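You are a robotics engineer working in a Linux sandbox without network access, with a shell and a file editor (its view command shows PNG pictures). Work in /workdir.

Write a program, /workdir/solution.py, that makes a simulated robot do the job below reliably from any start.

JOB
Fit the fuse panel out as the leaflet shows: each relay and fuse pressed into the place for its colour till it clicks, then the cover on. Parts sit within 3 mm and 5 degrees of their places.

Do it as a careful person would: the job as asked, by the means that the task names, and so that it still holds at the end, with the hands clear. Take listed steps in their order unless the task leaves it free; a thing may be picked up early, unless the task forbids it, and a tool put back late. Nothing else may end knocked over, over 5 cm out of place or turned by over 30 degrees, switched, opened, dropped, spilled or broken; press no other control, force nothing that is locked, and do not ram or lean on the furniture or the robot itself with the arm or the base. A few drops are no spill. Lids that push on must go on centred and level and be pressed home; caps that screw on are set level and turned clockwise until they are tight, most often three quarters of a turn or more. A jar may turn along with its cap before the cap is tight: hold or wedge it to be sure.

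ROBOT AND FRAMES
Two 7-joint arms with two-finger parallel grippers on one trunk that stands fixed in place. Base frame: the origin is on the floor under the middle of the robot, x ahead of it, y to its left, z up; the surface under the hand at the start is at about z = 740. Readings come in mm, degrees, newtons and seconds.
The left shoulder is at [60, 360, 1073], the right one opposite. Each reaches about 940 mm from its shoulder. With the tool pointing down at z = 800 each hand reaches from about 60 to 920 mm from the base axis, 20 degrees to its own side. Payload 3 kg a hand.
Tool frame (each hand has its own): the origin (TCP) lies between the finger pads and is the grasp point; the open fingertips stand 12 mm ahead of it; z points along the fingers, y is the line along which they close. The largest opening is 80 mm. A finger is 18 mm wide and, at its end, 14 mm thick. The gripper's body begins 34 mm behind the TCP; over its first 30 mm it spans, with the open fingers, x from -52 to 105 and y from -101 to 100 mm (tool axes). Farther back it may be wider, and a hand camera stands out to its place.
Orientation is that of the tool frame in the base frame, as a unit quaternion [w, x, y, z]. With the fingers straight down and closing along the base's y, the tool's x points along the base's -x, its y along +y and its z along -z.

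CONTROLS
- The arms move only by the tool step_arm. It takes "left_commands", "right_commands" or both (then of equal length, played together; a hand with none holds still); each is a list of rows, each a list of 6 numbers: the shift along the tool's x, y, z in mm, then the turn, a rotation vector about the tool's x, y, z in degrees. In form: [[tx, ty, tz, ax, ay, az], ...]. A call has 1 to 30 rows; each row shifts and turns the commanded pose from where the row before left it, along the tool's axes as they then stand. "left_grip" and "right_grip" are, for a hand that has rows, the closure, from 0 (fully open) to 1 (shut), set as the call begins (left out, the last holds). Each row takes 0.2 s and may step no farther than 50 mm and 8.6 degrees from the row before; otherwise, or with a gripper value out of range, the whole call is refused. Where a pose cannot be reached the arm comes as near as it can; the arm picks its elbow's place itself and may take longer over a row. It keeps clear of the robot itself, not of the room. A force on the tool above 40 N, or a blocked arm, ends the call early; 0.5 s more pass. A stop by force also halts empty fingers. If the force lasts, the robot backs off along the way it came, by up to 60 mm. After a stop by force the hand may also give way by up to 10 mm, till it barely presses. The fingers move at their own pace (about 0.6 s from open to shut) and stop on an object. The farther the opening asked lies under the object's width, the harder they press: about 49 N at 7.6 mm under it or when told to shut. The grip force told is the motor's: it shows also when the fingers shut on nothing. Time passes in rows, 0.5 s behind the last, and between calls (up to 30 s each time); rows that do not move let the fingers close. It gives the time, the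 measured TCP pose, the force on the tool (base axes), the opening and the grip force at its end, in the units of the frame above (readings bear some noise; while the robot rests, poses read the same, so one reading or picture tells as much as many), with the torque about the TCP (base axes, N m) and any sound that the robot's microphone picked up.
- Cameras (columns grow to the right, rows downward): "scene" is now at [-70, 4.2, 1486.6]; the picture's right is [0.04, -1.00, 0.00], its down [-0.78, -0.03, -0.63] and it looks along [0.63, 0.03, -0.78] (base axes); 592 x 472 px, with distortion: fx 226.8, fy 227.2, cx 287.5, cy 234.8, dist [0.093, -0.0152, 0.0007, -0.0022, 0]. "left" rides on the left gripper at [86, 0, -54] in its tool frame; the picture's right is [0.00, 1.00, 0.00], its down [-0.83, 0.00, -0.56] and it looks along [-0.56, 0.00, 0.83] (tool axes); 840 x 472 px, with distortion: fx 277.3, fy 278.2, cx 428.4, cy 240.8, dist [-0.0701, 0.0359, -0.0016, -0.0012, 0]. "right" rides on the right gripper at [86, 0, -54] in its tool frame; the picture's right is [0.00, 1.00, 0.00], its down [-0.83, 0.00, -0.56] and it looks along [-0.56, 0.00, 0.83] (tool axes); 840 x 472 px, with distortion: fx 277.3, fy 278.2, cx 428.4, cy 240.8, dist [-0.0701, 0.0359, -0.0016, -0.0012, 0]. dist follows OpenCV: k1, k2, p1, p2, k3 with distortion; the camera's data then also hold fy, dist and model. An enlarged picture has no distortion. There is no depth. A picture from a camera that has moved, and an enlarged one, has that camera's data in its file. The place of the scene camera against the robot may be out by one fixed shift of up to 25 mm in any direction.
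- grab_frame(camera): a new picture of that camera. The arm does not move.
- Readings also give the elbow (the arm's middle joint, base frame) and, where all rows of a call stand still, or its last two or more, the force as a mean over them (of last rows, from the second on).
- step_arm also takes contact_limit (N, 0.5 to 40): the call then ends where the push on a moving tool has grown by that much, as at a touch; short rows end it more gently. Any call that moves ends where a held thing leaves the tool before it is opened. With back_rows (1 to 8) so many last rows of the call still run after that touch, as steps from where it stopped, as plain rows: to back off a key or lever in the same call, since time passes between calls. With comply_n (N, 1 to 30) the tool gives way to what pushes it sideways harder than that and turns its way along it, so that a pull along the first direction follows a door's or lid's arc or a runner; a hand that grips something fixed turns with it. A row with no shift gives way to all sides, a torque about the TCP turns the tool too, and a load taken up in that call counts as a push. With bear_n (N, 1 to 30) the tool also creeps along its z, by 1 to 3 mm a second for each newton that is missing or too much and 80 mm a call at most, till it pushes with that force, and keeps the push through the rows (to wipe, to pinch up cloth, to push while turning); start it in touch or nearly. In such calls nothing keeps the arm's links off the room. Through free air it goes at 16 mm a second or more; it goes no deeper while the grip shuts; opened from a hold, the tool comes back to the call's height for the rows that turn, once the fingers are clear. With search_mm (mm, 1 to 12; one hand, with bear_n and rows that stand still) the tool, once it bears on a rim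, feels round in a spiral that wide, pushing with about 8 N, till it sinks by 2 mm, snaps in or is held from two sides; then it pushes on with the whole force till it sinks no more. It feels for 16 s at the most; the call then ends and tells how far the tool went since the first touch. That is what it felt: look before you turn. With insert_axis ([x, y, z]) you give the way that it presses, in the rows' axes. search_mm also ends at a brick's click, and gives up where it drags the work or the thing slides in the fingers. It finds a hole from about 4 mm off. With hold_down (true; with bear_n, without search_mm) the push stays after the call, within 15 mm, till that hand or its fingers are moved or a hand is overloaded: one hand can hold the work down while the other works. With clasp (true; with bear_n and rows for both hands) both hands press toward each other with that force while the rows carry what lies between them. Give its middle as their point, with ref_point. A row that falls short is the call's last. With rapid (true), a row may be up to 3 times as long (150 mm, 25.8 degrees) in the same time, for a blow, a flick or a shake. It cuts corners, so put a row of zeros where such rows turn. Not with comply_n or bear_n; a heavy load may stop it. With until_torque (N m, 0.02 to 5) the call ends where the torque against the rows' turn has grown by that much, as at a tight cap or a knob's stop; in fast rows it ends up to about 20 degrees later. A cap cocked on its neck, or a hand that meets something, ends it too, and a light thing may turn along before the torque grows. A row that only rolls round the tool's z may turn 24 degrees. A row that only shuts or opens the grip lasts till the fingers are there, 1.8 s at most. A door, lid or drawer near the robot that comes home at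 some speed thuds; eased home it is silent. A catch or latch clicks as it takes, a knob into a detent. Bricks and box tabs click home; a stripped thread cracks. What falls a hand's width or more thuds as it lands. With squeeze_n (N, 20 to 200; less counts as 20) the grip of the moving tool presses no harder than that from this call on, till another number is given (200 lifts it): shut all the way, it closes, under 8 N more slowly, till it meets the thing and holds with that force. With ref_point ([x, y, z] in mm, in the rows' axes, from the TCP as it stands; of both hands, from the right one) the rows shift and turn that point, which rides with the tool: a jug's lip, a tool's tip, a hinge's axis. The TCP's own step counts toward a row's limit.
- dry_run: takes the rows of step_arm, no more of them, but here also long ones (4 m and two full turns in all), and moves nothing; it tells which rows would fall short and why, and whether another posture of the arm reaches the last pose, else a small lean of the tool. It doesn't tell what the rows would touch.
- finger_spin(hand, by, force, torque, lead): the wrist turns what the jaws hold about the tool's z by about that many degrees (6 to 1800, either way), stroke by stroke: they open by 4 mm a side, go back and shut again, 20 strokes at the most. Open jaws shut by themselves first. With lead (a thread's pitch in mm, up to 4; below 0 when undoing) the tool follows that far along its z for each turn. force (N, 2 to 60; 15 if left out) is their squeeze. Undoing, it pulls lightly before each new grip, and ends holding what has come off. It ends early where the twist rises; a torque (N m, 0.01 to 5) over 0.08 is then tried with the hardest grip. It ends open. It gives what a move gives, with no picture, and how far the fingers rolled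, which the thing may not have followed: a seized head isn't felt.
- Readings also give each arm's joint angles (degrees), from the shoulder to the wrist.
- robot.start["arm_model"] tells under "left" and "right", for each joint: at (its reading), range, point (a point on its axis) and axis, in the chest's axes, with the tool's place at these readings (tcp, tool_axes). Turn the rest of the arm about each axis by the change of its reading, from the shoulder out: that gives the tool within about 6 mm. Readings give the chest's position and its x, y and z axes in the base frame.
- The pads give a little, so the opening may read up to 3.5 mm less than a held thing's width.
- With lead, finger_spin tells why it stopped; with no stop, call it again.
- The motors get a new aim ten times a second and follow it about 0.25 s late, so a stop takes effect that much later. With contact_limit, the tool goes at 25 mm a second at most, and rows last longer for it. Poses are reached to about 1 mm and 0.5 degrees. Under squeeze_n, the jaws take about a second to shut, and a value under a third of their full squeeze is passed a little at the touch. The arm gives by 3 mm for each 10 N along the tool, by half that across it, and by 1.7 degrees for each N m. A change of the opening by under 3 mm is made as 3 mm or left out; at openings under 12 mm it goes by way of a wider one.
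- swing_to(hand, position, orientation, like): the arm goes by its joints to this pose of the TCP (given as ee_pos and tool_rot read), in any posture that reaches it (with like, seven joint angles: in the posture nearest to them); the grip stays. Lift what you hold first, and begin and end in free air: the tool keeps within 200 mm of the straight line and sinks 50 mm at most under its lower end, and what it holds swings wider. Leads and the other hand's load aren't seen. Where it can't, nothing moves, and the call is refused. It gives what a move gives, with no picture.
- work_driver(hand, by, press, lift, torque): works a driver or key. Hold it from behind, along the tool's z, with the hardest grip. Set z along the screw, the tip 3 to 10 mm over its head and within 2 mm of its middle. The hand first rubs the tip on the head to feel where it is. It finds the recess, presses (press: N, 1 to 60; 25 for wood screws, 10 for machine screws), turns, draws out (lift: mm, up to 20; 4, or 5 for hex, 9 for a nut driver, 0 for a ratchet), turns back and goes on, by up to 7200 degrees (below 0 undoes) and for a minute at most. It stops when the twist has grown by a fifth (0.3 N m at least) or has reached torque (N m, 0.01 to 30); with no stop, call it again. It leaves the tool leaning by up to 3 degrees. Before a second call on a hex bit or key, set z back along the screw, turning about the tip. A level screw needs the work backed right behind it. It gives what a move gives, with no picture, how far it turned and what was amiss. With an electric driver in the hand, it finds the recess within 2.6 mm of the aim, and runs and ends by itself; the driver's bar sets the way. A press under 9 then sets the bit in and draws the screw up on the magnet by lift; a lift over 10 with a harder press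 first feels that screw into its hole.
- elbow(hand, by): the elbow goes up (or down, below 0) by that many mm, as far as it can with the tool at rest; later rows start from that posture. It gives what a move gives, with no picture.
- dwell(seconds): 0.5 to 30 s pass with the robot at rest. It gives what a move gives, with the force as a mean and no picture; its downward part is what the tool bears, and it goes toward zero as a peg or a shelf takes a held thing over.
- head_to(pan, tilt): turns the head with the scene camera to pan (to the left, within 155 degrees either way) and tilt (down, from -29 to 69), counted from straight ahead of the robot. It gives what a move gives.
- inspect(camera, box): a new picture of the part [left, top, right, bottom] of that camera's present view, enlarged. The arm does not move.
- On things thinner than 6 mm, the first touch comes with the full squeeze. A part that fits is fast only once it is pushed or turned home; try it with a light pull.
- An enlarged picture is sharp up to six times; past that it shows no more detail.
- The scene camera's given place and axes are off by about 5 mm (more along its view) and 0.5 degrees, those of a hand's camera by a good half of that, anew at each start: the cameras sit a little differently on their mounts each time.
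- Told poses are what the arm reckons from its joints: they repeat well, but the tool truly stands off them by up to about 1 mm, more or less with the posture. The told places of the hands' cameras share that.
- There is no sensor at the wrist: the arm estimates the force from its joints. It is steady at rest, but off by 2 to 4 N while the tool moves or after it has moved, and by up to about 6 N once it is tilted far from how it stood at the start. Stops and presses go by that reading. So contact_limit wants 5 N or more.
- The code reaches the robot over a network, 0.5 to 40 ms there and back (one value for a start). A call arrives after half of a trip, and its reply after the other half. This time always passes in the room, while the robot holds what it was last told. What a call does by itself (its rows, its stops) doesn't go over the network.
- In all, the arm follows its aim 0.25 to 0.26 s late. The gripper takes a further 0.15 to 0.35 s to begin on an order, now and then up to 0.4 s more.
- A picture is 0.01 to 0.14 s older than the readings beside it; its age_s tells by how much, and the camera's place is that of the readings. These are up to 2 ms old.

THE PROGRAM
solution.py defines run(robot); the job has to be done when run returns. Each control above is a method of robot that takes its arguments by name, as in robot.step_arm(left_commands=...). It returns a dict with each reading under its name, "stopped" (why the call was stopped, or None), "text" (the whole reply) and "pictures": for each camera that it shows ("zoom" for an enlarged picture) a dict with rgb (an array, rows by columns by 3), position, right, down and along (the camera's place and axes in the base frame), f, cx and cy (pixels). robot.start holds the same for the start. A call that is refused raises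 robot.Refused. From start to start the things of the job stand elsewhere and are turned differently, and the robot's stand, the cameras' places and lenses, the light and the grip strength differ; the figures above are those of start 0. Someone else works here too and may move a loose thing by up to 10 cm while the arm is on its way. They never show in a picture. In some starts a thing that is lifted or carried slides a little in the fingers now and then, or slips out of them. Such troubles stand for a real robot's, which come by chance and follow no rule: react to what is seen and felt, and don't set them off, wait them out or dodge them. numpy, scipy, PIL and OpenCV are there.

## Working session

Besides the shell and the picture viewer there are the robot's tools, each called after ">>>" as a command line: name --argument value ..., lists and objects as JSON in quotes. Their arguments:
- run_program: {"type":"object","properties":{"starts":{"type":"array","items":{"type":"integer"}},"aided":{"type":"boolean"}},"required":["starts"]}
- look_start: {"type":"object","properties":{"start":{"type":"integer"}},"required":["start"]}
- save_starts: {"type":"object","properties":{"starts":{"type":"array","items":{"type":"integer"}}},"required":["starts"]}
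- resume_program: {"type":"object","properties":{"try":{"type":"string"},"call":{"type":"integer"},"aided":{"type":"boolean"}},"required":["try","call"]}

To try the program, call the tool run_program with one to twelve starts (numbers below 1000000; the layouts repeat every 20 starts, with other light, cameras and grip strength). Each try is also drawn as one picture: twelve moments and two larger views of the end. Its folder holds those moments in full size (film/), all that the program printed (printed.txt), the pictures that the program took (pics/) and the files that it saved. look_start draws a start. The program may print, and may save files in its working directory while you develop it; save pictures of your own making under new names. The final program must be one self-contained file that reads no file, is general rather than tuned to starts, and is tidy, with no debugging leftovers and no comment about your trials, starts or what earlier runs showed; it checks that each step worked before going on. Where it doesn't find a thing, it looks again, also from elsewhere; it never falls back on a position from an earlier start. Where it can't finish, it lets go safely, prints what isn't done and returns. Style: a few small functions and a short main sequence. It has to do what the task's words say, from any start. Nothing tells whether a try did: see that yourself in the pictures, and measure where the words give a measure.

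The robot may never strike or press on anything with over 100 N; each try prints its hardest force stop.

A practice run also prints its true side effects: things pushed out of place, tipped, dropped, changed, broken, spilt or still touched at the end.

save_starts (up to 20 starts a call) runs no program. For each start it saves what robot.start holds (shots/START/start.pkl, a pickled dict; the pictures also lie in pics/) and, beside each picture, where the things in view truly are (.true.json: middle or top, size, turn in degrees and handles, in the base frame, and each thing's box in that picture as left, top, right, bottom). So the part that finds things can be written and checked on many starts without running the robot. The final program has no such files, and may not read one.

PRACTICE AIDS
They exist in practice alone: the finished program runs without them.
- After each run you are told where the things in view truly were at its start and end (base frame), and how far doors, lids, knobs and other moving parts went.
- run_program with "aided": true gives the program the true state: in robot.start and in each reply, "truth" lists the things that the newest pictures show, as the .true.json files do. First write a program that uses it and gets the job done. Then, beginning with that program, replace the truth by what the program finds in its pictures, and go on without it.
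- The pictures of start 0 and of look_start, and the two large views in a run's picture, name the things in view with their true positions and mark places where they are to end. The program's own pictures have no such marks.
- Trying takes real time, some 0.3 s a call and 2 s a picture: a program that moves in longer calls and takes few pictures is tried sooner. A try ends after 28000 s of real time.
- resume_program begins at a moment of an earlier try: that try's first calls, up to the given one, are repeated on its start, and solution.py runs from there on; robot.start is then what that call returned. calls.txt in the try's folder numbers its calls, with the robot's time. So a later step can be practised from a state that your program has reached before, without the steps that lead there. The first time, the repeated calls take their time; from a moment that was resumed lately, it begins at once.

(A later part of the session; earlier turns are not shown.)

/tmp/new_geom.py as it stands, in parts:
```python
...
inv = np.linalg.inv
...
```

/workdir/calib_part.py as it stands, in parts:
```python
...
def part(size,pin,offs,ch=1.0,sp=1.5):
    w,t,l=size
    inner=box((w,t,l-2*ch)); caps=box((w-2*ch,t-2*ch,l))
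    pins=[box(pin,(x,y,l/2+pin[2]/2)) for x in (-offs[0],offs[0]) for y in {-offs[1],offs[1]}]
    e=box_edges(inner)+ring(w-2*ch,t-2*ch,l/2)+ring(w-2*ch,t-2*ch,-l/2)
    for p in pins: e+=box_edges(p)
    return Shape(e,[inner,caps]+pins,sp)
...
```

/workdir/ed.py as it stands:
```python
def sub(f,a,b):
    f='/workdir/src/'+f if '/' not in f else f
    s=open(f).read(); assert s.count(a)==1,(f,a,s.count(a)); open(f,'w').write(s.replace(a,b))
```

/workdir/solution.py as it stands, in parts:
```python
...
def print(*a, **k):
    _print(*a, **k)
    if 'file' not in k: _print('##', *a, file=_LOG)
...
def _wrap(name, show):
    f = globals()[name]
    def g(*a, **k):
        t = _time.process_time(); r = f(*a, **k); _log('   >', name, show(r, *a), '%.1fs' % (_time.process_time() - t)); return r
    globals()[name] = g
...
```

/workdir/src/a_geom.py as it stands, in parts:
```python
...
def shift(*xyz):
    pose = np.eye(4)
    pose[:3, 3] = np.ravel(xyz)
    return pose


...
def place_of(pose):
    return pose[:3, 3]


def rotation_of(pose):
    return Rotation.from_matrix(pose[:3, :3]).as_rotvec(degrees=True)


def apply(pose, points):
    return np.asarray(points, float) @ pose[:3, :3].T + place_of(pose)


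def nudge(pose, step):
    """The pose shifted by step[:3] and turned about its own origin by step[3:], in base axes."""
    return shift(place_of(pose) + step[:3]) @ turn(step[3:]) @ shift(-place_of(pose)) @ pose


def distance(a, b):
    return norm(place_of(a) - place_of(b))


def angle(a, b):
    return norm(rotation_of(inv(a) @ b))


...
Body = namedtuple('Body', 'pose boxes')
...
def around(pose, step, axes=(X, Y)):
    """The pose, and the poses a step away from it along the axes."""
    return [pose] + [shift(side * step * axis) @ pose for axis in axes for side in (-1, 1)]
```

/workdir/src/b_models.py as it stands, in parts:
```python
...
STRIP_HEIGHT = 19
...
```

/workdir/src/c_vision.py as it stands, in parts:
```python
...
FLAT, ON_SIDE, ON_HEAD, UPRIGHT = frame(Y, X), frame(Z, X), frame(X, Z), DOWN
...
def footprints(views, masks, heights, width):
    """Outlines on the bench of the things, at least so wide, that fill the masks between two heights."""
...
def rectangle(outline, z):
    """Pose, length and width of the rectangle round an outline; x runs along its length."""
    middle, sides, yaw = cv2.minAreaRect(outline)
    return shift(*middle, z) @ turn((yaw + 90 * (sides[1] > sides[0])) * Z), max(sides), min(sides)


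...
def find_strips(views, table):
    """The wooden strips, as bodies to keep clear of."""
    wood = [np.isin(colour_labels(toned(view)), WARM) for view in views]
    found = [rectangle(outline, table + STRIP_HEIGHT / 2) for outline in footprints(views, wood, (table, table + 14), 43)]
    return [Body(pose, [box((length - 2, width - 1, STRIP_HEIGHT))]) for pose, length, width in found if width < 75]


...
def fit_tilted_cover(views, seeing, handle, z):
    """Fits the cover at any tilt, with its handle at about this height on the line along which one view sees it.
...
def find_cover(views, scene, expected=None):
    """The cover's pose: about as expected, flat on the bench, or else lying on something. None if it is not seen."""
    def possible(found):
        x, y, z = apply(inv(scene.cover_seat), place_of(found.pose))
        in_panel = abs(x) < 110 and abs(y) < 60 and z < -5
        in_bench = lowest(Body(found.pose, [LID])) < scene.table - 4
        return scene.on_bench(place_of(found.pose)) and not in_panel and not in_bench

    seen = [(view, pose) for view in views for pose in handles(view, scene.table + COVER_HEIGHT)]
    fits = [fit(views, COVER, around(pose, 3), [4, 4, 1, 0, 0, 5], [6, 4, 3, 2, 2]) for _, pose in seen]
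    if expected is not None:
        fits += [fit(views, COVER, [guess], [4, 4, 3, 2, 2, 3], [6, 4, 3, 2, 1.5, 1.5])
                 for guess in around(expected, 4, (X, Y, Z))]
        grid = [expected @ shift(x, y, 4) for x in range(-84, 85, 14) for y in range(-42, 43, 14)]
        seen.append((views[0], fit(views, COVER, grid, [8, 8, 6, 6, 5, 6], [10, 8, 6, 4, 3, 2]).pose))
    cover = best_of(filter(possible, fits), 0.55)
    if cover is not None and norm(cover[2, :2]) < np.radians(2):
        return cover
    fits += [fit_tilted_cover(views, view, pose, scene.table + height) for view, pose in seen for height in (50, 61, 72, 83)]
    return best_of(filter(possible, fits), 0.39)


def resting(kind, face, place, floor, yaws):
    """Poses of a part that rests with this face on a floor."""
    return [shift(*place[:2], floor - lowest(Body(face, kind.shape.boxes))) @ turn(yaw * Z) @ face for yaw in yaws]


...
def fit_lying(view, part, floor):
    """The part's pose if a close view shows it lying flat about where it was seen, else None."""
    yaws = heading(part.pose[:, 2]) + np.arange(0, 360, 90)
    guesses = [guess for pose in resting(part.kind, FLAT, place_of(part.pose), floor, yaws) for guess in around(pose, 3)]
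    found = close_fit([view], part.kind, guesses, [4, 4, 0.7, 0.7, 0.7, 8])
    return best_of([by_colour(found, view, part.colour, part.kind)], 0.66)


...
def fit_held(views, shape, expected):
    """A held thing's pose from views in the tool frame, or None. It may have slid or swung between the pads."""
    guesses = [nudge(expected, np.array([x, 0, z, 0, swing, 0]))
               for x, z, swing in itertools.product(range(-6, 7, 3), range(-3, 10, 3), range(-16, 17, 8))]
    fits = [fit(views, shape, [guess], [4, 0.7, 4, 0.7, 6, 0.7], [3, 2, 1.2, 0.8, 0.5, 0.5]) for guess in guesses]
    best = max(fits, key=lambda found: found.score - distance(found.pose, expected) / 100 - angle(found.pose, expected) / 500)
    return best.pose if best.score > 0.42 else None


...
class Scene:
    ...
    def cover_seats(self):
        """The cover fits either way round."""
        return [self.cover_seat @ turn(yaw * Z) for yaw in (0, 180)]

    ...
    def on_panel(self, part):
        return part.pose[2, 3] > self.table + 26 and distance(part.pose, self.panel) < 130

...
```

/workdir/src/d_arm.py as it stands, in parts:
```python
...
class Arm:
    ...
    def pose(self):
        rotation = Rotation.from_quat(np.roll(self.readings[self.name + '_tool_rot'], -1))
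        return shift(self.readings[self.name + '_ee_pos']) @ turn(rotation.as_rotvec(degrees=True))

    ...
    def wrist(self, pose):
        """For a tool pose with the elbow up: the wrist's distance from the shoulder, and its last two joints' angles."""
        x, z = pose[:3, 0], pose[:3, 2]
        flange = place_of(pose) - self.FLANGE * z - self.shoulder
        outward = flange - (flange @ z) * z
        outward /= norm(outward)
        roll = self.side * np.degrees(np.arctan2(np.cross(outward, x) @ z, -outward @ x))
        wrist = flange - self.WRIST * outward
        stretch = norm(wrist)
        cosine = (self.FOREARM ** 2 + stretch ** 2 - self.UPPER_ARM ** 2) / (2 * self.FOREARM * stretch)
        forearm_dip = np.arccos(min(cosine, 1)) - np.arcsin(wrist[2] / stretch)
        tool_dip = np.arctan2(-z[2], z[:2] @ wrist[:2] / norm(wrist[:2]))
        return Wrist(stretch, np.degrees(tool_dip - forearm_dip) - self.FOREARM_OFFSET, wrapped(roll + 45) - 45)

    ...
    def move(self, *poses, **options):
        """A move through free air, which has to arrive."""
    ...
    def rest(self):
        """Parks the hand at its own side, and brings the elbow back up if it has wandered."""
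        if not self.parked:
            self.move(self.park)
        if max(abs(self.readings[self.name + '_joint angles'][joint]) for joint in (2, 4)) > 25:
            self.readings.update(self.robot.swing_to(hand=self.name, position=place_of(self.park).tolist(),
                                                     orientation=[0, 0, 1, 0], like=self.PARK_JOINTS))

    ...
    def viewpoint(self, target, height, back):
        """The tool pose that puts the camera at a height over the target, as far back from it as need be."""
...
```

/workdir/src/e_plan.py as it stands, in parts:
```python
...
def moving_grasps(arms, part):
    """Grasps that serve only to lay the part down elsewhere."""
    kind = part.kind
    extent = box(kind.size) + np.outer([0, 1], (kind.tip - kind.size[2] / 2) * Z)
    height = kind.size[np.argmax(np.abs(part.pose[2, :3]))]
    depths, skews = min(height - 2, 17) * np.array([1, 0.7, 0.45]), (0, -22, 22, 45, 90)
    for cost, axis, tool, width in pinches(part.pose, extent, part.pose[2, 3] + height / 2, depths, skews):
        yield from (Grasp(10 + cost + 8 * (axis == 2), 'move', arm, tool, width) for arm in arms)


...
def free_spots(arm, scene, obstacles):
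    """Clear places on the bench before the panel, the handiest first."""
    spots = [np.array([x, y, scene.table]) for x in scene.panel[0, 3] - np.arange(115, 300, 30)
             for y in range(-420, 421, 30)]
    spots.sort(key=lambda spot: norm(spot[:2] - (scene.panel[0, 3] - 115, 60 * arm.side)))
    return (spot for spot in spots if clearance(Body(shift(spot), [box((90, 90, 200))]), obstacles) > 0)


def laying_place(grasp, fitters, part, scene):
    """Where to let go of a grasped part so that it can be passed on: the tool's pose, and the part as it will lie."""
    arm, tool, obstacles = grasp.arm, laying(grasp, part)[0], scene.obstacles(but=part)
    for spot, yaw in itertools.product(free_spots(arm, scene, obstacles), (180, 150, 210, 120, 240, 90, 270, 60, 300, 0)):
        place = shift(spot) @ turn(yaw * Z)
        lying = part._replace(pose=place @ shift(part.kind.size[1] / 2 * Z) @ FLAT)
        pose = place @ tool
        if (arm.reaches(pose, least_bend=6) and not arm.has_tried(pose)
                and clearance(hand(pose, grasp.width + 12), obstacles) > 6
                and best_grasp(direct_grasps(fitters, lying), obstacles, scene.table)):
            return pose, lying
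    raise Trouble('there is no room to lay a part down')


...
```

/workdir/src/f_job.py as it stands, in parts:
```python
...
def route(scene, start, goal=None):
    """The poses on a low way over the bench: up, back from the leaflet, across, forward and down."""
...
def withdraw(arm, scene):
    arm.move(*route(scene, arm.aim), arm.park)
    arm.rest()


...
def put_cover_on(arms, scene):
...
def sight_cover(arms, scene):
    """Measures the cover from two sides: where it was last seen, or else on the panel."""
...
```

```bash
cd /workdir; grep -E "inspect|choose_grasp|best_of|find_parts|^##" runs/033_start38/log.txt | awk '/INJECTED drop in creep_bring_in at \[704/{f=1} f' | awk '/inspe/{c=c" "$1; next} {print c, $0; c=""}' | sed -E 's/(green|red|orange|yellow)\[[^]]*\] ?//g' | grep -vE " \[ ?(8[01]|9[0-9])[0-9]\." | cut -c1-130 | head -48
```

```text
 ## Setback: INJECTED drop in creep_bring_in at [704. -50. 817.].
    > find_parts blue[732. -67. 790.] 1.5s
    > choose_grasp move right cost 38.9 w 33.9 op 45.9 [728.62 -71.75 811.4 ] lean 11 0.7s
 728    > best_of 0.00/0 None 0.0s
 731    > best_of 0.30/41 0.23/22 0.17/17 0.09/12 0.00/0 0.00/0 [753.07 -46.59 769.89] 0.0s
    > choose_grasp None 4.0s
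 ## Setback: no grasp fits the blue fuse.
    > find_parts blue[748. -55. 787.] 2.7s
    > choose_grasp move right cost 31.9 w 29.2 op 41.2 [747.44 -54.69 805.31] lean 33 0.9s
 754    > best_of 0.06/1 None 0.0s
 757    > best_of 0.48/95 0.09/10 0.06/7 0.07/7 0.07/6 0.02/2 [751.72 -46.8  767.84] 0.0s
    > choose_grasp None 3.8s
 ## Setback: no grasp fits the blue fuse.
    > find_parts blue[749. -59. 786.] 1.9s
    > choose_grasp move right cost 35.4 w 29.2 op 41.2 [749.34 -59.24 795.42] lean 22 1.0s
 781    > best_of 0.06/2 None 0.0s
 784    > best_of 0.31/42 0.37/40 0.20/16 0.09/11 0.06/4 0.02/1 [751.07 -46.69 770.67] 0.0s
    > choose_grasp None 4.2s
 ## Setback: no grasp fits the blue fuse.
    > find_parts blue[757. -54. 787.] 1.8s
    > choose_grasp move right cost 23.2 w 29.2 op 41.2 [756.84 -53.61 794.57] lean 11 0.3s
 808    > best_of 0.04/1 None 0.0s
 811    > best_of 0.45/94 0.11/17 0.14/15 0.08/8 0.07/6 0.03/2 [751.67 -46.74 767.87] 0.0s
    > choose_grasp None 3.6s
 ## Setback: no grasp fits the blue fuse.
    > find_parts 1.2s
 ## Setback: no blue part could be taken up.
    > find_parts blue[748. -55. 786.] 2.7s
    > choose_grasp move right cost 31.8 w 29.2 op 41.2 [747.83 -54.6  800.51] lean 22 0.8s
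 858    > best_of 0.08/2 None 0.0s
 861    > best_of 0.47/92 0.42/49 0.22/23 0.20/16 0.09/12 0.11/11 [751.61 -46.74 767.95] 0.0s
    > choose_grasp None 3.6s
 ## Setback: no grasp fits the blue fuse.
    > find_parts blue[749. -61. 787.] 1.8s
    > choose_grasp move right cost 41.6 w 29.2 op 41.2 [749.55 -54.91 805.27] lean 44 1.2s
 884    > best_of 0.22/19 None 0.0s
 888    > best_of 0.45/85 0.30/35 0.09/12 0.11/11 0.03/3 0.00/0 [751.71 -46.83 767.58] 0.0s
    > choose_grasp None 3.2s
 ## Setback: no grasp fits the blue fuse.
    > find_parts blue[757. -55. 787.] 1.8s
    > choose_grasp move right cost 25.9 w 29.2 op 41.2 [756.02 -49.5  798.1 ] lean 3 0.4s
 915    > best_of 0.09/3 None 0.0s
 918    > best_of 0.35/50 0.34/38 0.27/29 0.12/16 0.08/6 0.06/6 [750.79 -46.83 771.23] 0.0s
    > choose_grasp None 4.0s
 ## Setback: no grasp fits the blue fuse.
    > find_parts blue[727. -70. 799.] 1.1s
    > choose_grasp press right cost 18.3 w 9.0 op 21.0 [727.24 -70.45 811.56] lean 2 0.1s
 941    > best_of 0.00/0 None 0.0s
```

```bash
cd /workdir; cat > e1.py <<'EOF'
from ed import sub
f='e_plan.py'
sub(f,'''    """Grasps that serve only to lay the part down elsewhere."""
''','''    """Grasps that serve only to lay the part down elsewhere. Pins that point up may be gripped alone."""
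''')
sub(f,'''    depths, skews = min(height - 2, 17) * np.array([1, 0.7, 0.45]), (0, -22, 22, 45, 90)
''','''    shares = [1, 0.7, 0.45] + [0.15, -0.1] * int(part.pose[2, 2] > 0.7)
    depths, skews = min(height - 2, 17) * np.array(shares), (0, -22, 22, 45, 90)
''')
sub('/workdir/t_ng.py',"CASES=[","CASES=[('033_start38',(725,-50),7,(754,757),'blue'),")
EOF
python e1.py; rm e1.py; python t_ng.py | head -12
```

```text
033_start38 [[ -1.     0.03  -0.03 751.72]
 [ -0.03  -1.     0.01 -46.8 ]
 [ -0.03   0.01   1.   767.84]]
('move', 'right', np.float64(38.54129049413322), np.float64(29.200000000000095), np.float64(41.200000000000095), array([[  0.03,  -1.  ,   0.03, 751.08],
       [ -1.  ,  -0.03,   0.  , -46.82],
       [ -0.  ,  -0.03,  -1.  , 792.83]])) 1.2s
[[  0.25  -0.87   0.43 539.23]
 [ -0.44  -0.5   -0.75 -41.34]
 [  0.86   0.    -0.51 763.47]]
030_start22 [[ -0.97   0.24  -0.01 830.69]
 [ -0.24  -0.97  -0.   -44.26]
 [ -0.01   0.     1.   754.73]]
```

```bash
cd /workdir; for r in 033_start28 033_start34 030_start22; do echo $r; grep -E "choose_grasp|find_parts|^##" runs/$r/log.txt | awk '{L[NR]=$0} /closed on 0.0/&&!s{s=NR} END{for(i=s-4;i<=s+2;i++) print L[i]}' | sed -E 's/(green|red|orange|yellow|blue)\[[^]]*\] ?//g' | cut -c1-170; done
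```

```text
033_start28

   > find_parts teal[467. 124. 751.] purple[ 465. -247.  751.] purple[739.  84. 751.] white[474. -52. 751.] 1.8s
   > choose_grasp move right cost 16.0 w 28.2 op 40.2 [473.42 -51.88 757.62] lean 2 0.1s
   > choose_grasp move right cost 10.0 w 28.2 op 40.2 [474.41 -50.85 757.51] lean 0 0.1s
## Setback: the fingers closed on 0.0 mm instead of 28 mm.
   > find_parts teal[467. 124. 751.] purple[ 466. -246.  751.] purple[738.  84. 751.] white[501.  28. 751.] 1.9s
   > choose_grasp move left cost 16.0 w 28.2 op 40.2 [500.71  27.92 757.3 ] lean 1 0.1s
033_start34
   > choose_grasp pass right cost 6.0 w 28.2 op 40.2 [656.07 -34.46 759.65] lean 1 0.1s
   > choose_grasp pass right cost 0.0 w 28.2 op 40.2 [656.1  -34.35 759.87] lean 0 0.1s
   > choose_grasp pass right cost 6.0 w 28.2 op 40.2 [ 573.01 -321.78  759.67] lean 2 0.1s
   > choose_grasp pass right cost 0.0 w 28.2 op 40.2 [ 572.01 -321.08  759.94] lean 0 0.1s
## Setback: the fingers closed on 0.0 mm instead of 28 mm.
   > find_parts purple[ 476. -316.  751.] teal[708. 132. 751.] purple[409. 134. 751.] 1.8s
   > choose_grasp pass right cost 6.0 w 28.2 op 40.2 [ 479.58 -322.63  759.89] lean 2 0.1s
030_start22
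   > choose_grasp pass right cost 6.0 w 28.2 op 40.2 [ 536.06 -376.96  760.01] lean 1 0.1s
   > choose_grasp pass right cost 0.0 w 28.2 op 40.2 [ 535.79 -377.31  760.3 ] lean 0 0.1s
   > choose_grasp pass right cost 6.4 w 28.2 op 40.2 [ 476.05 -200.98  759.53] lean 4 0.1s
   > choose_grasp pass right cost 0.0 w 28.2 op 40.2 [ 475.86 -201.25  759.51] lean 0 0.1s
## Setback: the fingers closed on 0.0 mm instead of 28 mm.
   > find_parts purple[ 424. -276.  751.] teal[515. -75. 751.] purple[ 792. -461.  751.] 1.5s
   > choose_grasp pass right cost 6.0 w 28.2 op 40.2 [ 429.66 -281.46  759.36] lean 4 0.1s
```

```bash
cd /workdir; cp -r src old/src_033; sed -i '/file=_LOG/d' src/f_job.py; ./build; awk 'length>120{print FILENAME": "FNR": "length}' src/*.py; python -m pyflakes solution.py 2>&1 | head; python - <<'EOF'
import re,ast
s=open('/workdir/solution.py').read()
names=set()
for n in ast.walk(ast.parse(s)):
    if isinstance(n,(ast.FunctionDef,ast.ClassDef)): names.add(n.name)
    if isinstance(n,ast.Name) and isinstance(n.ctx,ast.Store): names.add(n.id)
print([n for n in names if len(re.findall(r'\b%s\b'%n,s))<2])
print(sorted([(n.end_lineno-n.lineno+1,n.name) for n in ast.walk(ast.parse(s)) if isinstance(n,ast.FunctionDef)])[-12:])
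EOF
sed -n '/^def look_closely/,$p' src/f_job.py
```

```text
1415 solution.py
src/c_vision.py: 104: 122
src/c_vision.py: 152: 125
src/c_vision.py: 244: 121
src/c_vision.py: 280: 126
src/d_arm.py: 47: 121
src/e_plan.py: 114: 122
src/f_job.py: 248: 123
python3.13: No module named pyflakes
['run']
[(17, 'hand_over'), (17, 'pinches'), (17, 'sightings'), (19, 'fit_part'), (19, 'survey'), (20, 'find_cover'), (20, 'insert'), (21, 'approach'), (21, 'fit_step'), (21, 'next_part'), (23, 'press_home'), (26, 'find_edges')]
def look_closely(arm, scene, part):
    """Measures a loose part from where the hand hovers, and from one side too unless it lies flat."""
    views = [arm.view(place_of(part.pose), 42)]
    pose = fit_lying(views[0], part, scene.floor_at(place_of(part.pose)))
    if pose is None:
        aside = arm.aim[:3, 1] * (-1 if arm.aim[0, 1] > 0 else 1)
        arm.move(shift(60 * aside + 20 * Z) @ arm.aim)
        views.append(arm.view(place_of(part.pose), 42))
        pose = fit_anyhow(views, part)
    if pose is None:
        raise Trouble(f'the {part.colour} {part.kind.name} is not where it was')
    seen = face_up(part._replace(pose=pose))
    seen = seen._replace(colour=true_colour(views[0], seen))
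    scene.forget(part)
    scene.loose.append(seen)
    return seen


def approach(arms, fitters, scene, part):
    """Hovers over a loose part and measures it with the arm that is to take it. Returns the part and the grasp."""
    looked = None
    for _ in range(4):
        grasp = choose_grasp(arms, fitters, part, scene, looked)
        if grasp is None and looked:
            break
        arm = grasp.arm if grasp else arms[int(part.pose[1, 3] < 0)]
        in_sight = grasp and (arm is looked or not scene.on_panel(part))
        hover = grasp.pose @ shift(-75 * Z) if in_sight else arm.viewpoint(place_of(part.pose), 180, 80)
        if not arm.other.parked:
            withdraw(arm.other, scene)
        opening = grasp.opening if grasp else 80
        if distance(arm.aim, hover) > 90 or angle(arm.aim, hover) > 15:
            travel(arm, scene, hover, opening=opening)
        elif distance(arm.aim, hover) > 10:
            arm.move(hover, opening=opening)
        if arm is looked:
            return part, grasp
        part, looked = look_closely(arm, scene, part), arm
    raise Trouble(f'no grasp fits the {part.colour} {part.kind.name}')


def creep(arm, *poses, slack=2.5):
    """Goes the last of a way gently. A touch stops it, which is no matter within slack of the end."""
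    stopped = arm.play(poses, step=5, contact_limit=12)
    if stopped and distance(arm.pose, poses[-1]) > slack:
        raise Trouble(f'the {arm.name} hand did not get to its aim: {stopped}')


def take(grasp):
    """Goes down to a grasp, closes the fingers and checks that they hold the right width."""
    arm = grasp.arm
    arm.tried.append(grasp.pose)
    arm.move(grasp.pose @ shift(-22 * Z), opening=grasp.opening, step=20)
    creep(arm, grasp.pose, slack=8 if grasp.purpose == 'cover' else 2.5)
    arm.grip(0)
    if not (6 if grasp.purpose == 'move' else grasp.width - 3.6) < arm.gap < grasp.width + 1.5:
        raise Trouble(f'the fingers closed on {arm.gap} mm instead of {grasp.width:.0f} mm')
    arm.haven = grasp.pose


def release(arm, play=12):
    """Opens the fingers and draws them back."""
    arm.grip(min(arm.gap + 1 + play, 80))
    arm.haven = None
    arm.move(arm.aim @ shift(-50 * Z))


def pick_up(grasp, part, scene):
    take(grasp)
    scene.forget(part)
    grasp.arm.move(shift(30 * Z) @ grasp.arm.aim, step=15)


def set_down(arm, pose, scene):
    """Carries what the hand holds to a pose, and lowers it there till it touches."""
    arm.tried.append(pose)
    travel(arm, scene, shift(15 * Z) @ pose, step=CARRYING)
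    arm.play([pose], step=4, contact_limit=8)


def next_part(arms, fitters, scene, colour):
    """Hovers over a part of this colour and returns it with its grasp. One that lies badly is first laid elsewhere.

    A part that has fallen onto the panel comes first, as it may be in the way.
    """
    for _ in range(5):
        alike = [part for part in scene.loose if lookalikes(part.colour) == lookalikes(colour)]
        if not alike:
            break
        first = min(alike, key=lambda part: (part.colour != colour, not scene.on_panel(part)))
        part, grasp = approach(arms, fitters, scene, first)
        if part.colour != colour:
            continue
        if grasp.purpose != 'move':
            return part, grasp
        pose, lying = laying_place(grasp, fitters, part, scene)
        pick_up(grasp, part, scene)
        set_down(grasp.arm, pose, scene)
        release(grasp.arm)
        scene.loose.insert(0, lying)
    raise Trouble(f'no {colour} part could be taken up')


def held_pose(views, shape, expected):
    held = fit_held(views, shape, expected)
    if held is None:
        raise Trouble('what was taken up is not in the fingers as it should be')
    return held


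def hand_over(giver, held, kind, scene):
    """Passes the held part to the other hand, which takes it by its head."""
    taker, way_round = giver.other, turn(90 * (1 - giver.side) * Z)
    meeting = shift(max(scene.panel[0, 3] - 150, 470), 0, scene.table + 100) @ turn(45 * giver.side * X) @ DOWN
    travel(giver, scene, meeting @ way_round @ inv(held), step=CARRYING)
    held = held_pose([giver.own_view(place_of(held), 28)], kind.shape, held)
    opening = kind.size[1] + (13 if kind is FUSE else 9)
    poses = [giver.pose @ held @ way_round @ HEAD_GRIP @ shift(-short * Z) for short in (0, 1.5, 3, 4.5)]
    pose = next((pose for pose in poses if clearance(hand(pose, opening), [hand(giver.pose, giver.gap)]) > 1), None)
    if pose is None:
        raise Trouble(f'the {kind.name} has slid too far to be passed on')
    taker.move(pose @ shift(-70 * Z), opening=opening)
    take(Grasp(0, 'press', taker, pose, kind.size[1], opening))
    spot = next(free_spots(taker, scene, scene.obstacles()), place_of(giver.haven))
    taker.haven = shift(spot + kind.tip * Z) @ DOWN @ HEAD_GRIP
    release(giver, 14)
    giver.rest()


# ---------------------------------------------------------------- pressing things home

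STIFFNESS, SIDE_PUSH = 2.3, 10
EFFORTS = [(push, way) for push in (28, 35, 37, 46) for way in (0 * X, X, -X, Y, -Y) for _ in range(2)]


def line_up(arm, goal, height):
    """Brings the tool down to a height over the goal in small steps, each making up for the last one's miss."""
    for above in (height + 5, height + 2.5, height):
        arm.play([arm.aim @ inv(arm.pose) @ shift(above * Z) @ goal])


def press_home(arm, foot, seat, mouth):
    """Pushes the held thing down until it clicks, and tells whether it did.

    Its foot, a point in the tool frame, is steered toward the seat, and wiggled once it sinks no more. Where it
    bears hard while still more than mouth over the seat, it has missed the opening.
    """
    rest, stage, heights = arm.force, 1, []
    while stage < len(EFFORTS) and len(heights) < 80:
        effort, wiggle = EFFORTS[stage]
        force, miss = arm.force - rest, seat - apply(arm.pose, foot)
        lag, push = place_of(arm.aim) - place_of(arm.pose), max(force[2], 0)
        heights.append(-miss[2])
        stage += push > effort - 7 and np.ptp(heights[-3:]) < 0.3
        if heights[-1] < -2.5 or (push > 20 and heights[-1] > mouth):
            return False
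        sink, load = np.clip((effort - norm(arm.force)) / STIFFNESS, -1, 2.5), min(push / 12, 1)
        wanted = np.clip((miss + wiggle) * push / 2, -SIDE_PUSH, SIDE_PUSH)
        skew = (lag + force / STIFFNESS) / (abs(lag[2]) + 3)
        aside = (1 - load) * miss + load * ((wanted + force) / STIFFNESS + skew * sink)
        arm.play([shift(*aside[:2], -sink) @ arm.aim])
        if arm.clicked:
            return True
    return False


def ease_off(arm):
    """Takes the load off the arm, so that the hand stays put when its fingers open."""
    arm.play([arm.pose])


def sight_panel(arm, views, load, scene):
    """The panel's pose as views in the tool frame show it, past the body that the hand holds."""
    for view in views:
        view.screens += [load, *(Body(inv(arm.pose) @ part.pose, part.kind.shape.boxes) for part in scene.seated.values())]
    guesses = [inv(arm.pose) @ guess for guess in around(scene.panel, 2)]
    found = best_of([fit(views, PANEL, guesses, [3, 3, 3, 0.3, 0.3, 0.7], [4, 3, 2, 1, 0.7, 0.5])], 0.4)
    return scene.panel if found is None else arm.pose @ found


def bring_in(arm, hover, slot, scene):
    """Brings the held part over its socket from the panel's front, so low that it would not bounce if it fell."""
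    over = shift(4 * Z) @ hover
    before = shift(-(85 + slot.socket[0]) * scene.panel[:3, 0]) @ over
    travel(arm, scene, shift(25 * Z) @ before, step=CARRYING)
    creep(arm, before, over, hover)


def insert(arm, slot, scene):
    """Sights the held part onto its socket and presses it in."""
    kind, held = slot.kind, inv(HEAD_GRIP)
    pins = kind.tip - kind.size[2] / 2
    for attempt in range(3):
        hover = shift((pins + SOCKET_DEPTH + 5) * Z) @ scene.seat(slot).pose @ inv(held)
        if attempt == 0:
            bring_in(arm, hover, slot, scene)
        else:
            arm.move(hover, step=8)
        views = [arm.own_view(place_of(held), 25), arm.own_view(apply(held, 8 * Z), 45)]
        held = held_pose(views[:1], kind.end_on, held)
        seat = sight_panel(arm, views, Body(held, kind.shape.boxes), scene) @ inv(scene.panel) @ scene.seat(slot).pose
        goal, foot = seat @ inv(held), kind.size[2] / 2 * Z
        if clearance(hand(goal, kind.size[1]), scene.obstacles()) < 0:
            raise Trouble(f'the {kind.name} has slid too far to be pressed in')
        line_up(arm, goal, pins + 0.5)
        if press_home(arm, apply(held, foot), apply(seat, foot), SOCKET_DEPTH + 2.5):
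            return
    raise Trouble(f'the {slot.colour} {kind.name} did not click home')


def fit_part(arms, number, scene):
    """Fetches the part for a slot and presses it in, unless it proves to be home already."""
    slot = scene.slots[number]
    seat = scene.seat(slot)
    fitters = [arm for arm in arms if arm.reaches(seat.pose @ HEAD_GRIP)]
    part, grasp = next_part(arms, fitters, scene, slot.colour)
    arm = grasp.arm
    if distance(part.pose, seat.pose) > 3:
        pick_up(grasp, part, scene)
        if grasp.purpose == 'pass':
            hand_over(arm, inv(grasp.pose) @ part.pose, slot.kind, scene)
            arm = arm.other
        insert(arm, slot, scene)
    scene.forget(part)
    scene.seated[number] = seat
    arm.tried, arm.other.tried = [], []
    ease_off(arm)
    release(arm, 5)
    withdraw(arm, scene)


# ---------------------------------------------------------------- the cover

def take_cover(arms, scene):
    """Takes the cover by its handle. Returns the arm, the cover's pose in its tool frame, and the cover's seat."""
    grasp, seat = choose_cover_grasp(arms, scene)
    arm = grasp.arm
    travel(arm, scene, grasp.pose @ shift(-90 * Z), opening=60)
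    view = arm.view(place_of(scene.cover), 110)
    cover = best_of([fit([view], COVER, around(scene.cover, 4), [4, 4, 0.5, 0, 0, 3], [5, 3, 2, 1.5, 1, 1])], 0.35)
    if cover is None:
        raise Trouble('the cover is not where it was')
    take(grasp._replace(pose=cover @ inv(scene.cover) @ grasp.pose))
    scene.cover = None
    return arm, inv(arm.pose) @ cover, seat


def set_cover(arm, held, seat, scene):
    """Sights the held cover onto the panel and presses it down over the lip; tells whether it reached the ledge."""
    views = [arm.own_view(place_of(held), radius) for radius in (110, 35)]
    held = held_pose(views, HELD_COVER, held)
    goal = sight_panel(arm, views, Body(held, [HANDLE]), scene) @ inv(scene.panel) @ seat @ inv(held)
    arm.move(shift(16 * Z) @ goal, step=8)
    line_up(arm, goal, 6)
    arm.play([arm.aim], bear_n=25, search_mm=4)
    arm.aim = arm.pose
    arm.play([shift(-10 * Z) @ arm.aim], step=4)
    ease_off(arm)
    return arm.pose[2, 3] < goal[2, 3] + 1.2


def put_cover_on(arms, scene):
    arm, held, seat = take_cover(arms, scene)
    hover = shift(40 * Z) @ seat @ inv(held)
    arm.move(shift((scene.table + 72 - lowest(Body(arm.aim @ held, [LID]))) * Z) @ arm.aim, step=12)
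    travel(arm, scene, hover, step=CARRYING)
    for _ in range(3):
        if set_cover(arm, held, seat, scene):
            release(arm)
            withdraw(arm, scene)
            return
        arm.move(shift(30 * Z) @ arm.aim, hover, step=8)
    raise Trouble('the cover did not go down onto its ledge')


def sight_cover(arms, scene):
    """Measures the cover from two sides: where it was last seen, or else on the panel."""
    for expected in [pose for pose in (scene.cover, scene.cover_seat) if pose is not None]:
        arm = arms[int(expected[1, 3] < 0)]
        views = [arm.view_from(place_of(expected) + 45 * arm.side * Y, 250, 115)]
        arm.move(shift(-70, -90 * arm.side, 0) @ arm.aim)
        views.append(arm.view(place_of(expected), 115))
        arm.rest()
        cover = find_cover(views, scene, expected)
        if cover is not None:
            return cover
    raise Trouble('the cover was not found')


def fit_cover(arms, scene):
    """Puts the cover on, anew if need be, till it is seen to sit square on the panel."""
    for _ in range(4):
        scene.cover = sight_cover(arms, scene)
        if any(distance(scene.cover, seat) < 4 and angle(scene.cover, seat) < 2.5 for seat in scene.cover_seats()):
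            return
        put_cover_on(arms, scene)
    raise Trouble('the cover does not sit square')


# ---------------------------------------------------------------- the job

SETBACKS = 16


def get_ready(robot):
    readings = dict(robot.start)
    arms = [Arm(robot, readings, name) for name in ('left', 'right')]
    arms[0].other, arms[1].other = arms[::-1]
    return arms


def work(arms, scene, attempt):
    """Does what is left of the job."""
    for arm in arms:
        if arm.camera is CAMERA:
            arm.rest()
            arm.calibrate()
    if scene.panel is None:
        scene.panel = locate_panel(arms)
    survey(arms, scene, attempt)
    for number, slot in enumerate(scene.slots):
        if number not in scene.seated:
            fit_part(arms, number, scene)
    fit_cover(arms, scene)


def let_go(arms, scene):
    """Frees both hands and parks them. What a hand still holds is set down first."""
    for arm in sorted(arms, key=lambda arm: arm.haven is not None):
        arm.aim = arm.pose
        regardless = suppress(Trouble, arm.robot.Refused)
        if arm.haven is not None and arm.gap > 3:
            with regardless:
                set_down(arm, arm.haven, scene)
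        if not arm.parked:
            with regardless:
                release(arm)
        with regardless:
            withdraw(arm, scene)


def run(robot):
    arms, scene = get_ready(robot), Scene()
    for attempt in range(SETBACKS):
        try:
            work(arms, scene, attempt)
            return
        except (Trouble, robot.Refused) as trouble:
            print(f'Setback: {trouble}.')
        finally:
            let_go(arms, scene)
    left = [f'{slot.colour} {slot.kind.name}' for slot in scene.open_slots()] if scene.slots else ['all parts']
    print('Not fitted: ' + ', '.join([*left, 'the cover']) + '.')
```

```bash
cd /workdir; cat > e1.py <<'EOF'
from ed import sub
f='f_job.py'
sub(f,"so low that it would not bounce if it fell.","low, so that it cannot fall far.")
sub(f,'''    arm.move(*route(scene, arm.aim), arm.park)
    arm.rest()
''','''    if scene.panel is not None:
        arm.move(*route(scene, arm.aim), arm.park)
    arm.rest()
''')
sub(f,'''    """Hovers over a loose part and measures it with the arm that is to take it. Returns the part and the grasp."""
''','''    """Hovers over a loose part and measures it with the arm that is to take it. Returns the part and the grasp.

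    A part on the panel is viewed from the front, where the seated ones hide least of it.
    """
''')
sub(f,'''        in_sight = grasp and (arm is looked or not scene.on_panel(part))
        hover = grasp.pose @ shift(-75 * Z) if in_sight else arm.viewpoint(place_of(part.pose), 180, 80)
''','''        from_front = grasp is None or (arm is not looked and scene.on_panel(part))
        hover = arm.viewpoint(place_of(part.pose), 180, 80) if from_front else grasp.pose @ shift(-75 * Z)
''')
sub(f,"        if heights[-1] < -2.5 or (push","        if arm.gap < 3 or heights[-1] < -2.5 or (push")
sub(f,'''    for view in views:
        view.screens += [load, *(Body(inv(arm.pose) @ part.pose, part.kind.shape.boxes) for part in scene.seated.values())]
''','''    seated = [Body(inv(arm.pose) @ part.pose, part.kind.shape.boxes) for part in scene.seated.values()]
    for view in views:
        view.screens += [load, *seated]
''')
sub(f,'''    for _ in range(4):
        scene.cover = sight_cover(arms, scene)
        if any(distance(scene.cover, seat) < 4 and angle(scene.cover, seat) < 2.5 for seat in scene.cover_seats()):
            return
        put_cover_on(arms, scene)
''','''    scene.cover = sight_cover(arms, scene)
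    for _ in range(3):
        put_cover_on(arms, scene)
        scene.cover = sight_cover(arms, scene)
        if any(distance(scene.cover, seat) < 4 and angle(scene.cover, seat) < 2.5 for seat in scene.cover_seats()):
            return
''')
f='c_vision.py'
sub(f,'''    found = [rectangle(outline, table + STRIP_HEIGHT / 2) for outline in footprints(views, wood, (table, table + 14), 43)]
''','''    outlines = footprints(views, wood, (table, table + 14), 43)
    found = [rectangle(outline, table + STRIP_HEIGHT / 2) for outline in outlines]
''')
sub(f,'''    fits += [fit_tilted_cover(views, view, pose, scene.table + height) for view, pose in seen for height in (50, 61, 72, 83)]
''','''    fits += [fit_tilted_cover(views, view, pose, scene.table + height)
             for view, pose in seen for height in (50, 61, 72, 83)]
''')
sub(f,'''    guesses = [guess for pose in resting(part.kind, FLAT, place_of(part.pose), floor, yaws) for guess in around(pose, 3)]
''','''    poses = resting(part.kind, FLAT, place_of(part.pose), floor, yaws)
    guesses = [guess for pose in poses for guess in around(pose, 3)]
''')
sub(f,'''    guesses = [nudge(expected, np.array([x, 0, z, 0, swing, 0]))
''','''    def merit(found):
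        return found.score - distance(found.pose, expected) / 100 - angle(found.pose, expected) / 500

    guesses = [nudge(expected, np.array([x, 0, z, 0, swing, 0]))
''')
sub(f,"max(fits, key=lambda found: found.score - distance(found.pose, expected) / 100 - angle(found.pose, expected) / 500)","max(fits, key=merit)")
sub('d_arm.py',"For a tool pose with the elbow up: the wrist's distance from the shoulder, and its last two joints' angles.","For a tool pose, elbow up: the wrist's distance from the shoulder and its last two joints' angles.")
sub('e_plan.py','''    for spot, yaw in itertools.product(free_spots(arm, scene, obstacles), (180, 150, 210, 120, 240, 90, 270, 60, 300, 0)):
''','''    yaws = (180, 150, 210, 120, 240, 90, 270, 60, 300, 0)
    for spot, yaw in itertools.product(free_spots(arm, scene, obstacles), yaws):
''')
open('z_dev.txt','a').write('''_wrap('sight_cover', lambda r, arms, scene: 'check %s %.1f' % (place_of(r) - place_of(scene.cover_seat), angle(r, scene.cover_seat)))
_wrap('fit_held', lambda r, views, shape, e: None if r is None else '%s %s' % (place_of(r) - place_of(e), rotation_of(r @ inv(e))))
_wrap('press_home', lambda r, arm, foot, seat, mouth: '%s %s F %s' % (r, apply(arm.pose, foot) - seat, arm.force))
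''')
s=open('z_fault.txt').read().replace('= 4, 7,','= 5, 7,'); open('z_fault.txt','w').write(s)
EOF
python e1.py; rm e1.py; awk 'length>120{print FILENAME": "FNR": "length}' src/*.py; ./build fault
```

```text
1506 solution.py
```

>>> run_program --starts '[23,29,30,37]'

```text
start 23: the program ran to its end; ended at 1579 s after 1017 calls; force stops 0; side effects: none; picture: runs/034_start23/film.png
truly, at the start (base frame, mm): fuse panel cover middle [758.0, -380.0, 768.0], turned 23.0 degrees; green blade fuse middle [798.0, 190.0, 744.0], turned -57.0 degrees; red blade fuse middle [740.0, 380.0, 744.0], turned 114.0 degrees; yellow blade fuse middle [731.0, 216.0, 744.0], turned -106.0 degrees; blue blade fuse middle [629.0, 493.0, 744.0], turned -96.0 degrees; yellow blade fuse middle [427.0, 308.0, 744.0], turned 57.0 degrees; orange blade fuse middle [753.0, 30.0, 744.0], turned -160.0 degrees; green blade fuse middle [589.0, 133.0, 748.0], turned 90.0 degrees; white plug-in relay middle [427.0, -414.0, 751.0], turned 23.0 degrees; purple plug-in relay middle [721.0, -156.0, 751.0], turned 10.0 degrees; purple plug-in relay middle [797.0, -228.0, 751.0], turned -158.0 degrees; teal plug-in relay middle [468.0, -303.0, 751.0], turned 3.0 degrees; relay strip middle [585.0, -285.0, 749.0], turned -90.0 degrees; fuse strip middle [615.0, 305.0, 749.0], turned -90.0 degrees
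truly, at the end (base frame, mm): fuse panel cover middle [625.0, -1.0, 792.0], turned 90.0 degrees; green blade fuse middle [603.0, 87.0, 775.0], turned -90.0 degrees; red blade fuse middle [603.0, 58.0, 775.0], turned 90.0 degrees; yellow blade fuse middle [603.0, 29.0, 775.0], turned 90.0 degrees; blue blade fuse middle [603.0, 0.0, 775.0], turned 90.0 degrees; yellow blade fuse middle [603.0, -29.0, 775.0], turned 90.0 degrees; orange blade fuse middle [603.0, -58.0, 775.0], turned 90.0 degrees; green blade fuse middle [603.0, -87.0, 775.0], turned -90.0 degrees; white plug-in relay middle [653.0, 75.0, 778.0], turned -90.0 degrees; purple plug-in relay middle [653.0, -25.0, 778.0], turned -90.0 degrees; purple plug-in relay middle [653.0, 25.0, 778.0], turned -90.0 degrees; teal plug-in relay middle [653.0, -75.0, 778.0], turned -90.0 degrees; relay strip middle [585.0, -285.0, 749.0], turned -90.0 degrees; fuse strip middle [615.0, 305.0, 749.0], turned -90.0 degrees
Setback: the fingers closed on 0.0 mm instead of 28 mm.
Setback: INJECTED drop in creep_bring_in at [579.  86. 821.].
Setback: INJECTED drop in creep_bring_in at [599.  28. 821.].
Setback: INJECTED drop in creep_bring_in at [579.  28. 821.].
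Setback: INJECTED drop in creep_bring_in at [541. -30. 825.].
Setback: INJECTED drop in bring_in at [475.  -9. 864.].
Setback: INJECTED drop in creep_bring_in at [541. -88. 825.].
Setback: INJECTED drop in put_cover_on at [626.  -1. 857.].
Setback: INJECTED drop in put_cover_on at [625.  -1. 857.].

start 29: the program ran to its end; ended at 1344 s after 856 calls; force stops 0; side effects: none; picture: runs/034_start29/film.png
truly, at the start (base frame, mm): fuse panel cover middle [790.0, -266.0, 768.0], turned -28.0 degrees; green blade fuse middle [721.0, 217.0, 744.0], turned 68.0 degrees; red blade fuse middle [527.0, 57.0, 744.0], turned -19.0 degrees; yellow blade fuse middle [671.0, 315.0, 744.0], turned -175.0 degrees; blue blade fuse middle [548.0, 216.0, 744.0], turned 25.0 degrees; yellow blade fuse middle [722.0, 63.0, 744.0], turned -166.0 degrees; orange blade fuse middle [408.0, 117.0, 744.0], turned 1.0 degrees; green blade fuse middle [667.0, 538.0, 744.0], turned 54.0 degrees; white plug-in relay middle [677.0, -77.0, 757.0], turned -23.0 degrees; purple plug-in relay middle [396.0, -283.0, 751.0], turned 148.0 degrees; purple plug-in relay middle [656.0, -446.0, 751.0], turned -106.0 degrees; teal plug-in relay middle [524.0, -13.0, 751.0], turned 95.0 degrees; relay strip middle [585.0, -235.0, 749.0], turned -90.0 degrees; fuse strip middle [615.0, 355.0, 749.0], turned -90.0 degrees; leaflet middle [905.0, 102.0, 873.0], turned -96.0 degrees
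truly, at the end (base frame, mm): fuse panel cover middle [625.0, 50.0, 792.0], turned 90.0 degrees; green blade fuse middle [603.0, 137.0, 775.0], turned 90.0 degrees; red blade fuse middle [603.0, 108.0, 775.0], turned 90.0 degrees; yellow blade fuse middle [603.0, 79.0, 775.0], turned 90.0 degrees; blue blade fuse middle [603.0, 50.0, 775.0], turned -90.0 degrees; yellow blade fuse middle [603.0, 21.0, 775.0], turned 90.0 degrees; orange blade fuse middle [603.0, -8.0, 775.0], turned -90.0 degrees; green blade fuse middle [603.0, -37.0, 775.0], turned 90.0 degrees; white plug-in relay middle [653.0, 125.0, 778.0], turned 90.0 degrees; purple plug-in relay middle [653.0, 25.0, 778.0], turned -90.0 degrees; purple plug-in relay middle [653.0, 75.0, 778.0], turned -90.0 degrees; teal plug-in relay middle [653.0, -25.0, 778.0], turned -90.0 degrees; fuse strip middle [615.0, 355.0, 749.0], turned -90.0 degrees; relay strip middle [585.0, -235.0, 749.0], turned -90.0 degrees
Setback: the right arm was stopped: stopped in row 3 (right hand): the held thing left the tool; the commanded pose is now the measured one.
Setback: INJECTED drop in bring_in at [503.  40. 857.].
Setback: INJECTED drop in creep_bring_in at [540. -25. 825.].
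Setback: the left arm was stopped: stopped in row 13 (left hand): the held thing left the tool; the commanded pose is now the measured one.
Setback: INJECTED drop in creep_bring_in at [540.  -8. 829.].
Setback: INJECTED drop in put_cover_on at [625.   4. 859.].
Setback: INJECTED drop in put_cover_on at [625.  46. 860.].

start 30: the program ran to its end; ended at 1658 s after 1008 calls; force stops 0; side effects: none; picture: runs/034_start30/film.png
truly, at the start (base frame, mm): fuse panel cover middle [728.0, -285.0, 768.0], turned -42.0 degrees; green blade fuse middle [399.0, 116.0, 744.0], turned -42.0 degrees; red blade fuse middle [704.0, 166.0, 744.0], turned 127.0 degrees; yellow blade fuse middle [389.0, 249.0, 744.0], turned 139.0 degrees; blue blade fuse middle [713.0, 328.0, 744.0], turned -77.0 degrees; yellow blade fuse middle [554.0, 217.0, 744.0], turned -70.0 degrees; orange blade fuse middle [411.0, 384.0, 744.0], turned 28.0 degrees; green blade fuse middle [634.0, 228.0, 744.0], turned 111.0 degrees; white plug-in relay middle [435.0, -303.0, 751.0], turned -147.0 degrees; purple plug-in relay middle [374.0, -72.0, 751.0], turned -139.0 degrees; purple plug-in relay middle [712.0, -14.0, 751.0], turned -138.0 degrees; teal plug-in relay middle [447.0, 14.0, 751.0], turned 83.0 degrees; relay strip middle [535.0, -235.0, 749.0], turned -90.0 degrees; fuse strip middle [565.0, 355.0, 749.0], turned -90.0 degrees; leaflet middle [864.0, 79.0, 873.0], turned -90.0 degrees
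truly, at the end (base frame, mm): fuse panel cover middle [575.0, 50.0, 792.0], turned -90.0 degrees; green blade fuse middle [553.0, -37.0, 775.0], turned 90.0 degrees; red blade fuse middle [553.0, 108.0, 775.0], turned -90.0 degrees; yellow blade fuse middle [553.0, 21.0, 775.0], turned 90.0 degrees; blue blade fuse middle [553.0, 50.0, 775.0], turned 90.0 degrees; yellow blade fuse middle [554.0, 79.0, 775.0], turned 90.0 degrees; orange blade fuse middle [553.0, -8.0, 775.0], turned 90.0 degrees; green blade fuse middle [553.0, 137.0, 775.0], turned 90.0 degrees; white plug-in relay middle [603.0, 125.0, 779.0], turned -90.0 degrees; purple plug-in relay middle [603.0, 75.0, 778.0], turned -90.0 degrees; purple plug-in relay middle [603.0, 25.0, 778.0], turned -90.0 degrees; teal plug-in relay middle [603.0, -25.0, 778.0], turned 90.0 degrees; fuse strip middle [565.0, 355.0, 749.0], turned -90.0 degrees; relay strip middle [535.0, -235.0, 749.0], turned -90.0 degrees
Setback: INJECTED drop in bring_in at [475.  23. 860.].
Setback: the right arm was stopped: stopped in row 3 (right hand): the held thing left the tool; the commanded pose is now the measured one.
Setback: the right arm was stopped: stopped in row 25 (right hand): the held thing left the tool; the commanded pose is now the measured one.
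Setback: INJECTED drop in set_down at [478.  51. 848.].
Setback: INJECTED drop in bring_in at [475. -13. 866.].
Setback: INJECTED drop in creep_bring_in at [491. 137. 842.].
Setback: INJECTED drop in creep_bring_in at [491. 137. 829.].
Setback: INJECTED drop in creep_bring_in at [554. 137. 817.].
Setback: INJECTED drop in hand_over at [460.  50. 848.].
Setback: the left arm was stopped: stopped in row 20 (left hand): the held thing left the tool; the commanded pose is now the measured one.
Setback: INJECTED drop in put_cover_on at [576.  -6. 859.].

start 37: the program ran to its end; ended at 1599 s after 977 calls; force stops 0; side effects: none; picture: runs/034_start37/film.png
truly, at the start (base frame, mm): fuse panel cover middle [728.0, -393.0, 768.0], turned -86.0 degrees; green blade fuse middle [467.0, 71.0, 744.0], turned -150.0 degrees; red blade fuse middle [750.0, -47.0, 744.0], turned -93.0 degrees; yellow blade fuse middle [763.0, -112.0, 744.0], turned 174.0 degrees; blue blade fuse middle [477.0, -1.0, 744.0], turned -160.0 degrees; yellow blade fuse middle [709.0, 107.0, 744.0], turned 85.0 degrees; orange blade fuse middle [673.0, 381.0, 744.0], turned 50.0 degrees; green blade fuse middle [797.0, 200.0, 744.0], turned -142.0 degrees; white plug-in relay middle [631.0, -428.0, 751.0], turned -105.0 degrees; purple plug-in relay middle [483.0, -513.0, 751.0], turned -107.0 degrees; purple plug-in relay middle [754.0, -183.0, 751.0], turned 117.0 degrees; teal plug-in relay middle [471.0, -78.0, 751.0], turned -52.0 degrees; relay strip middle [585.0, -385.0, 749.0], turned -90.0 degrees; fuse strip middle [615.0, 205.0, 749.0], turned -90.0 degrees; leaflet middle [923.0, -76.0, 873.0], turned -86.0 degrees
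truly, at the end (base frame, mm): fuse panel cover middle [625.0, -100.0, 792.0], turned -90.0 degrees; green blade fuse middle [603.0, -187.0, 775.0], turned 90.0 degrees; red blade fuse middle [602.0, -42.0, 775.0], turned -90.0 degrees; yellow blade fuse middle [603.0, -129.0, 775.0], turned -90.0 degrees; blue blade fuse middle [603.0, -100.0, 775.0], turned -90.0 degrees; yellow blade fuse middle [603.0, -71.0, 775.0], turned 90.0 degrees; orange blade fuse middle [603.0, -158.0, 775.0], turned 90.0 degrees; green blade fuse middle [603.0, -13.0, 775.0], turned 90.0 degrees; white plug-in relay middle [653.0, -25.0, 778.0], turned 90.0 degrees; purple plug-in relay middle [653.0, -125.0, 779.0], turned -90.0 degrees; purple plug-in relay middle [653.0, -75.0, 779.0], turned -90.0 degrees; teal plug-in relay middle [653.0, -175.0, 778.0], turned 90.0 degrees; relay strip middle [585.0, -385.0, 749.0], turned -90.0 degrees; fuse strip middle [615.0, 205.0, 749.0], turned -90.0 degrees
Setback: INJECTED drop in bring_in at [504.  -6. 857.].
Setback: INJECTED drop in creep_bring_in at [ 613. -176.  821.].
Setback: INJECTED drop in creep_bring_in at [ 579. -176.  821.].
Setback: INJECTED drop in creep_bring_in at [ 628. -176.  821.].
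Setback: INJECTED drop in creep_bring_in at [ 647. -176.  821.].
Setback: INJECTED drop in set_down at [ 625. -158.  848.].
Setback: INJECTED drop in hand_over at [487. -14. 858.].
```

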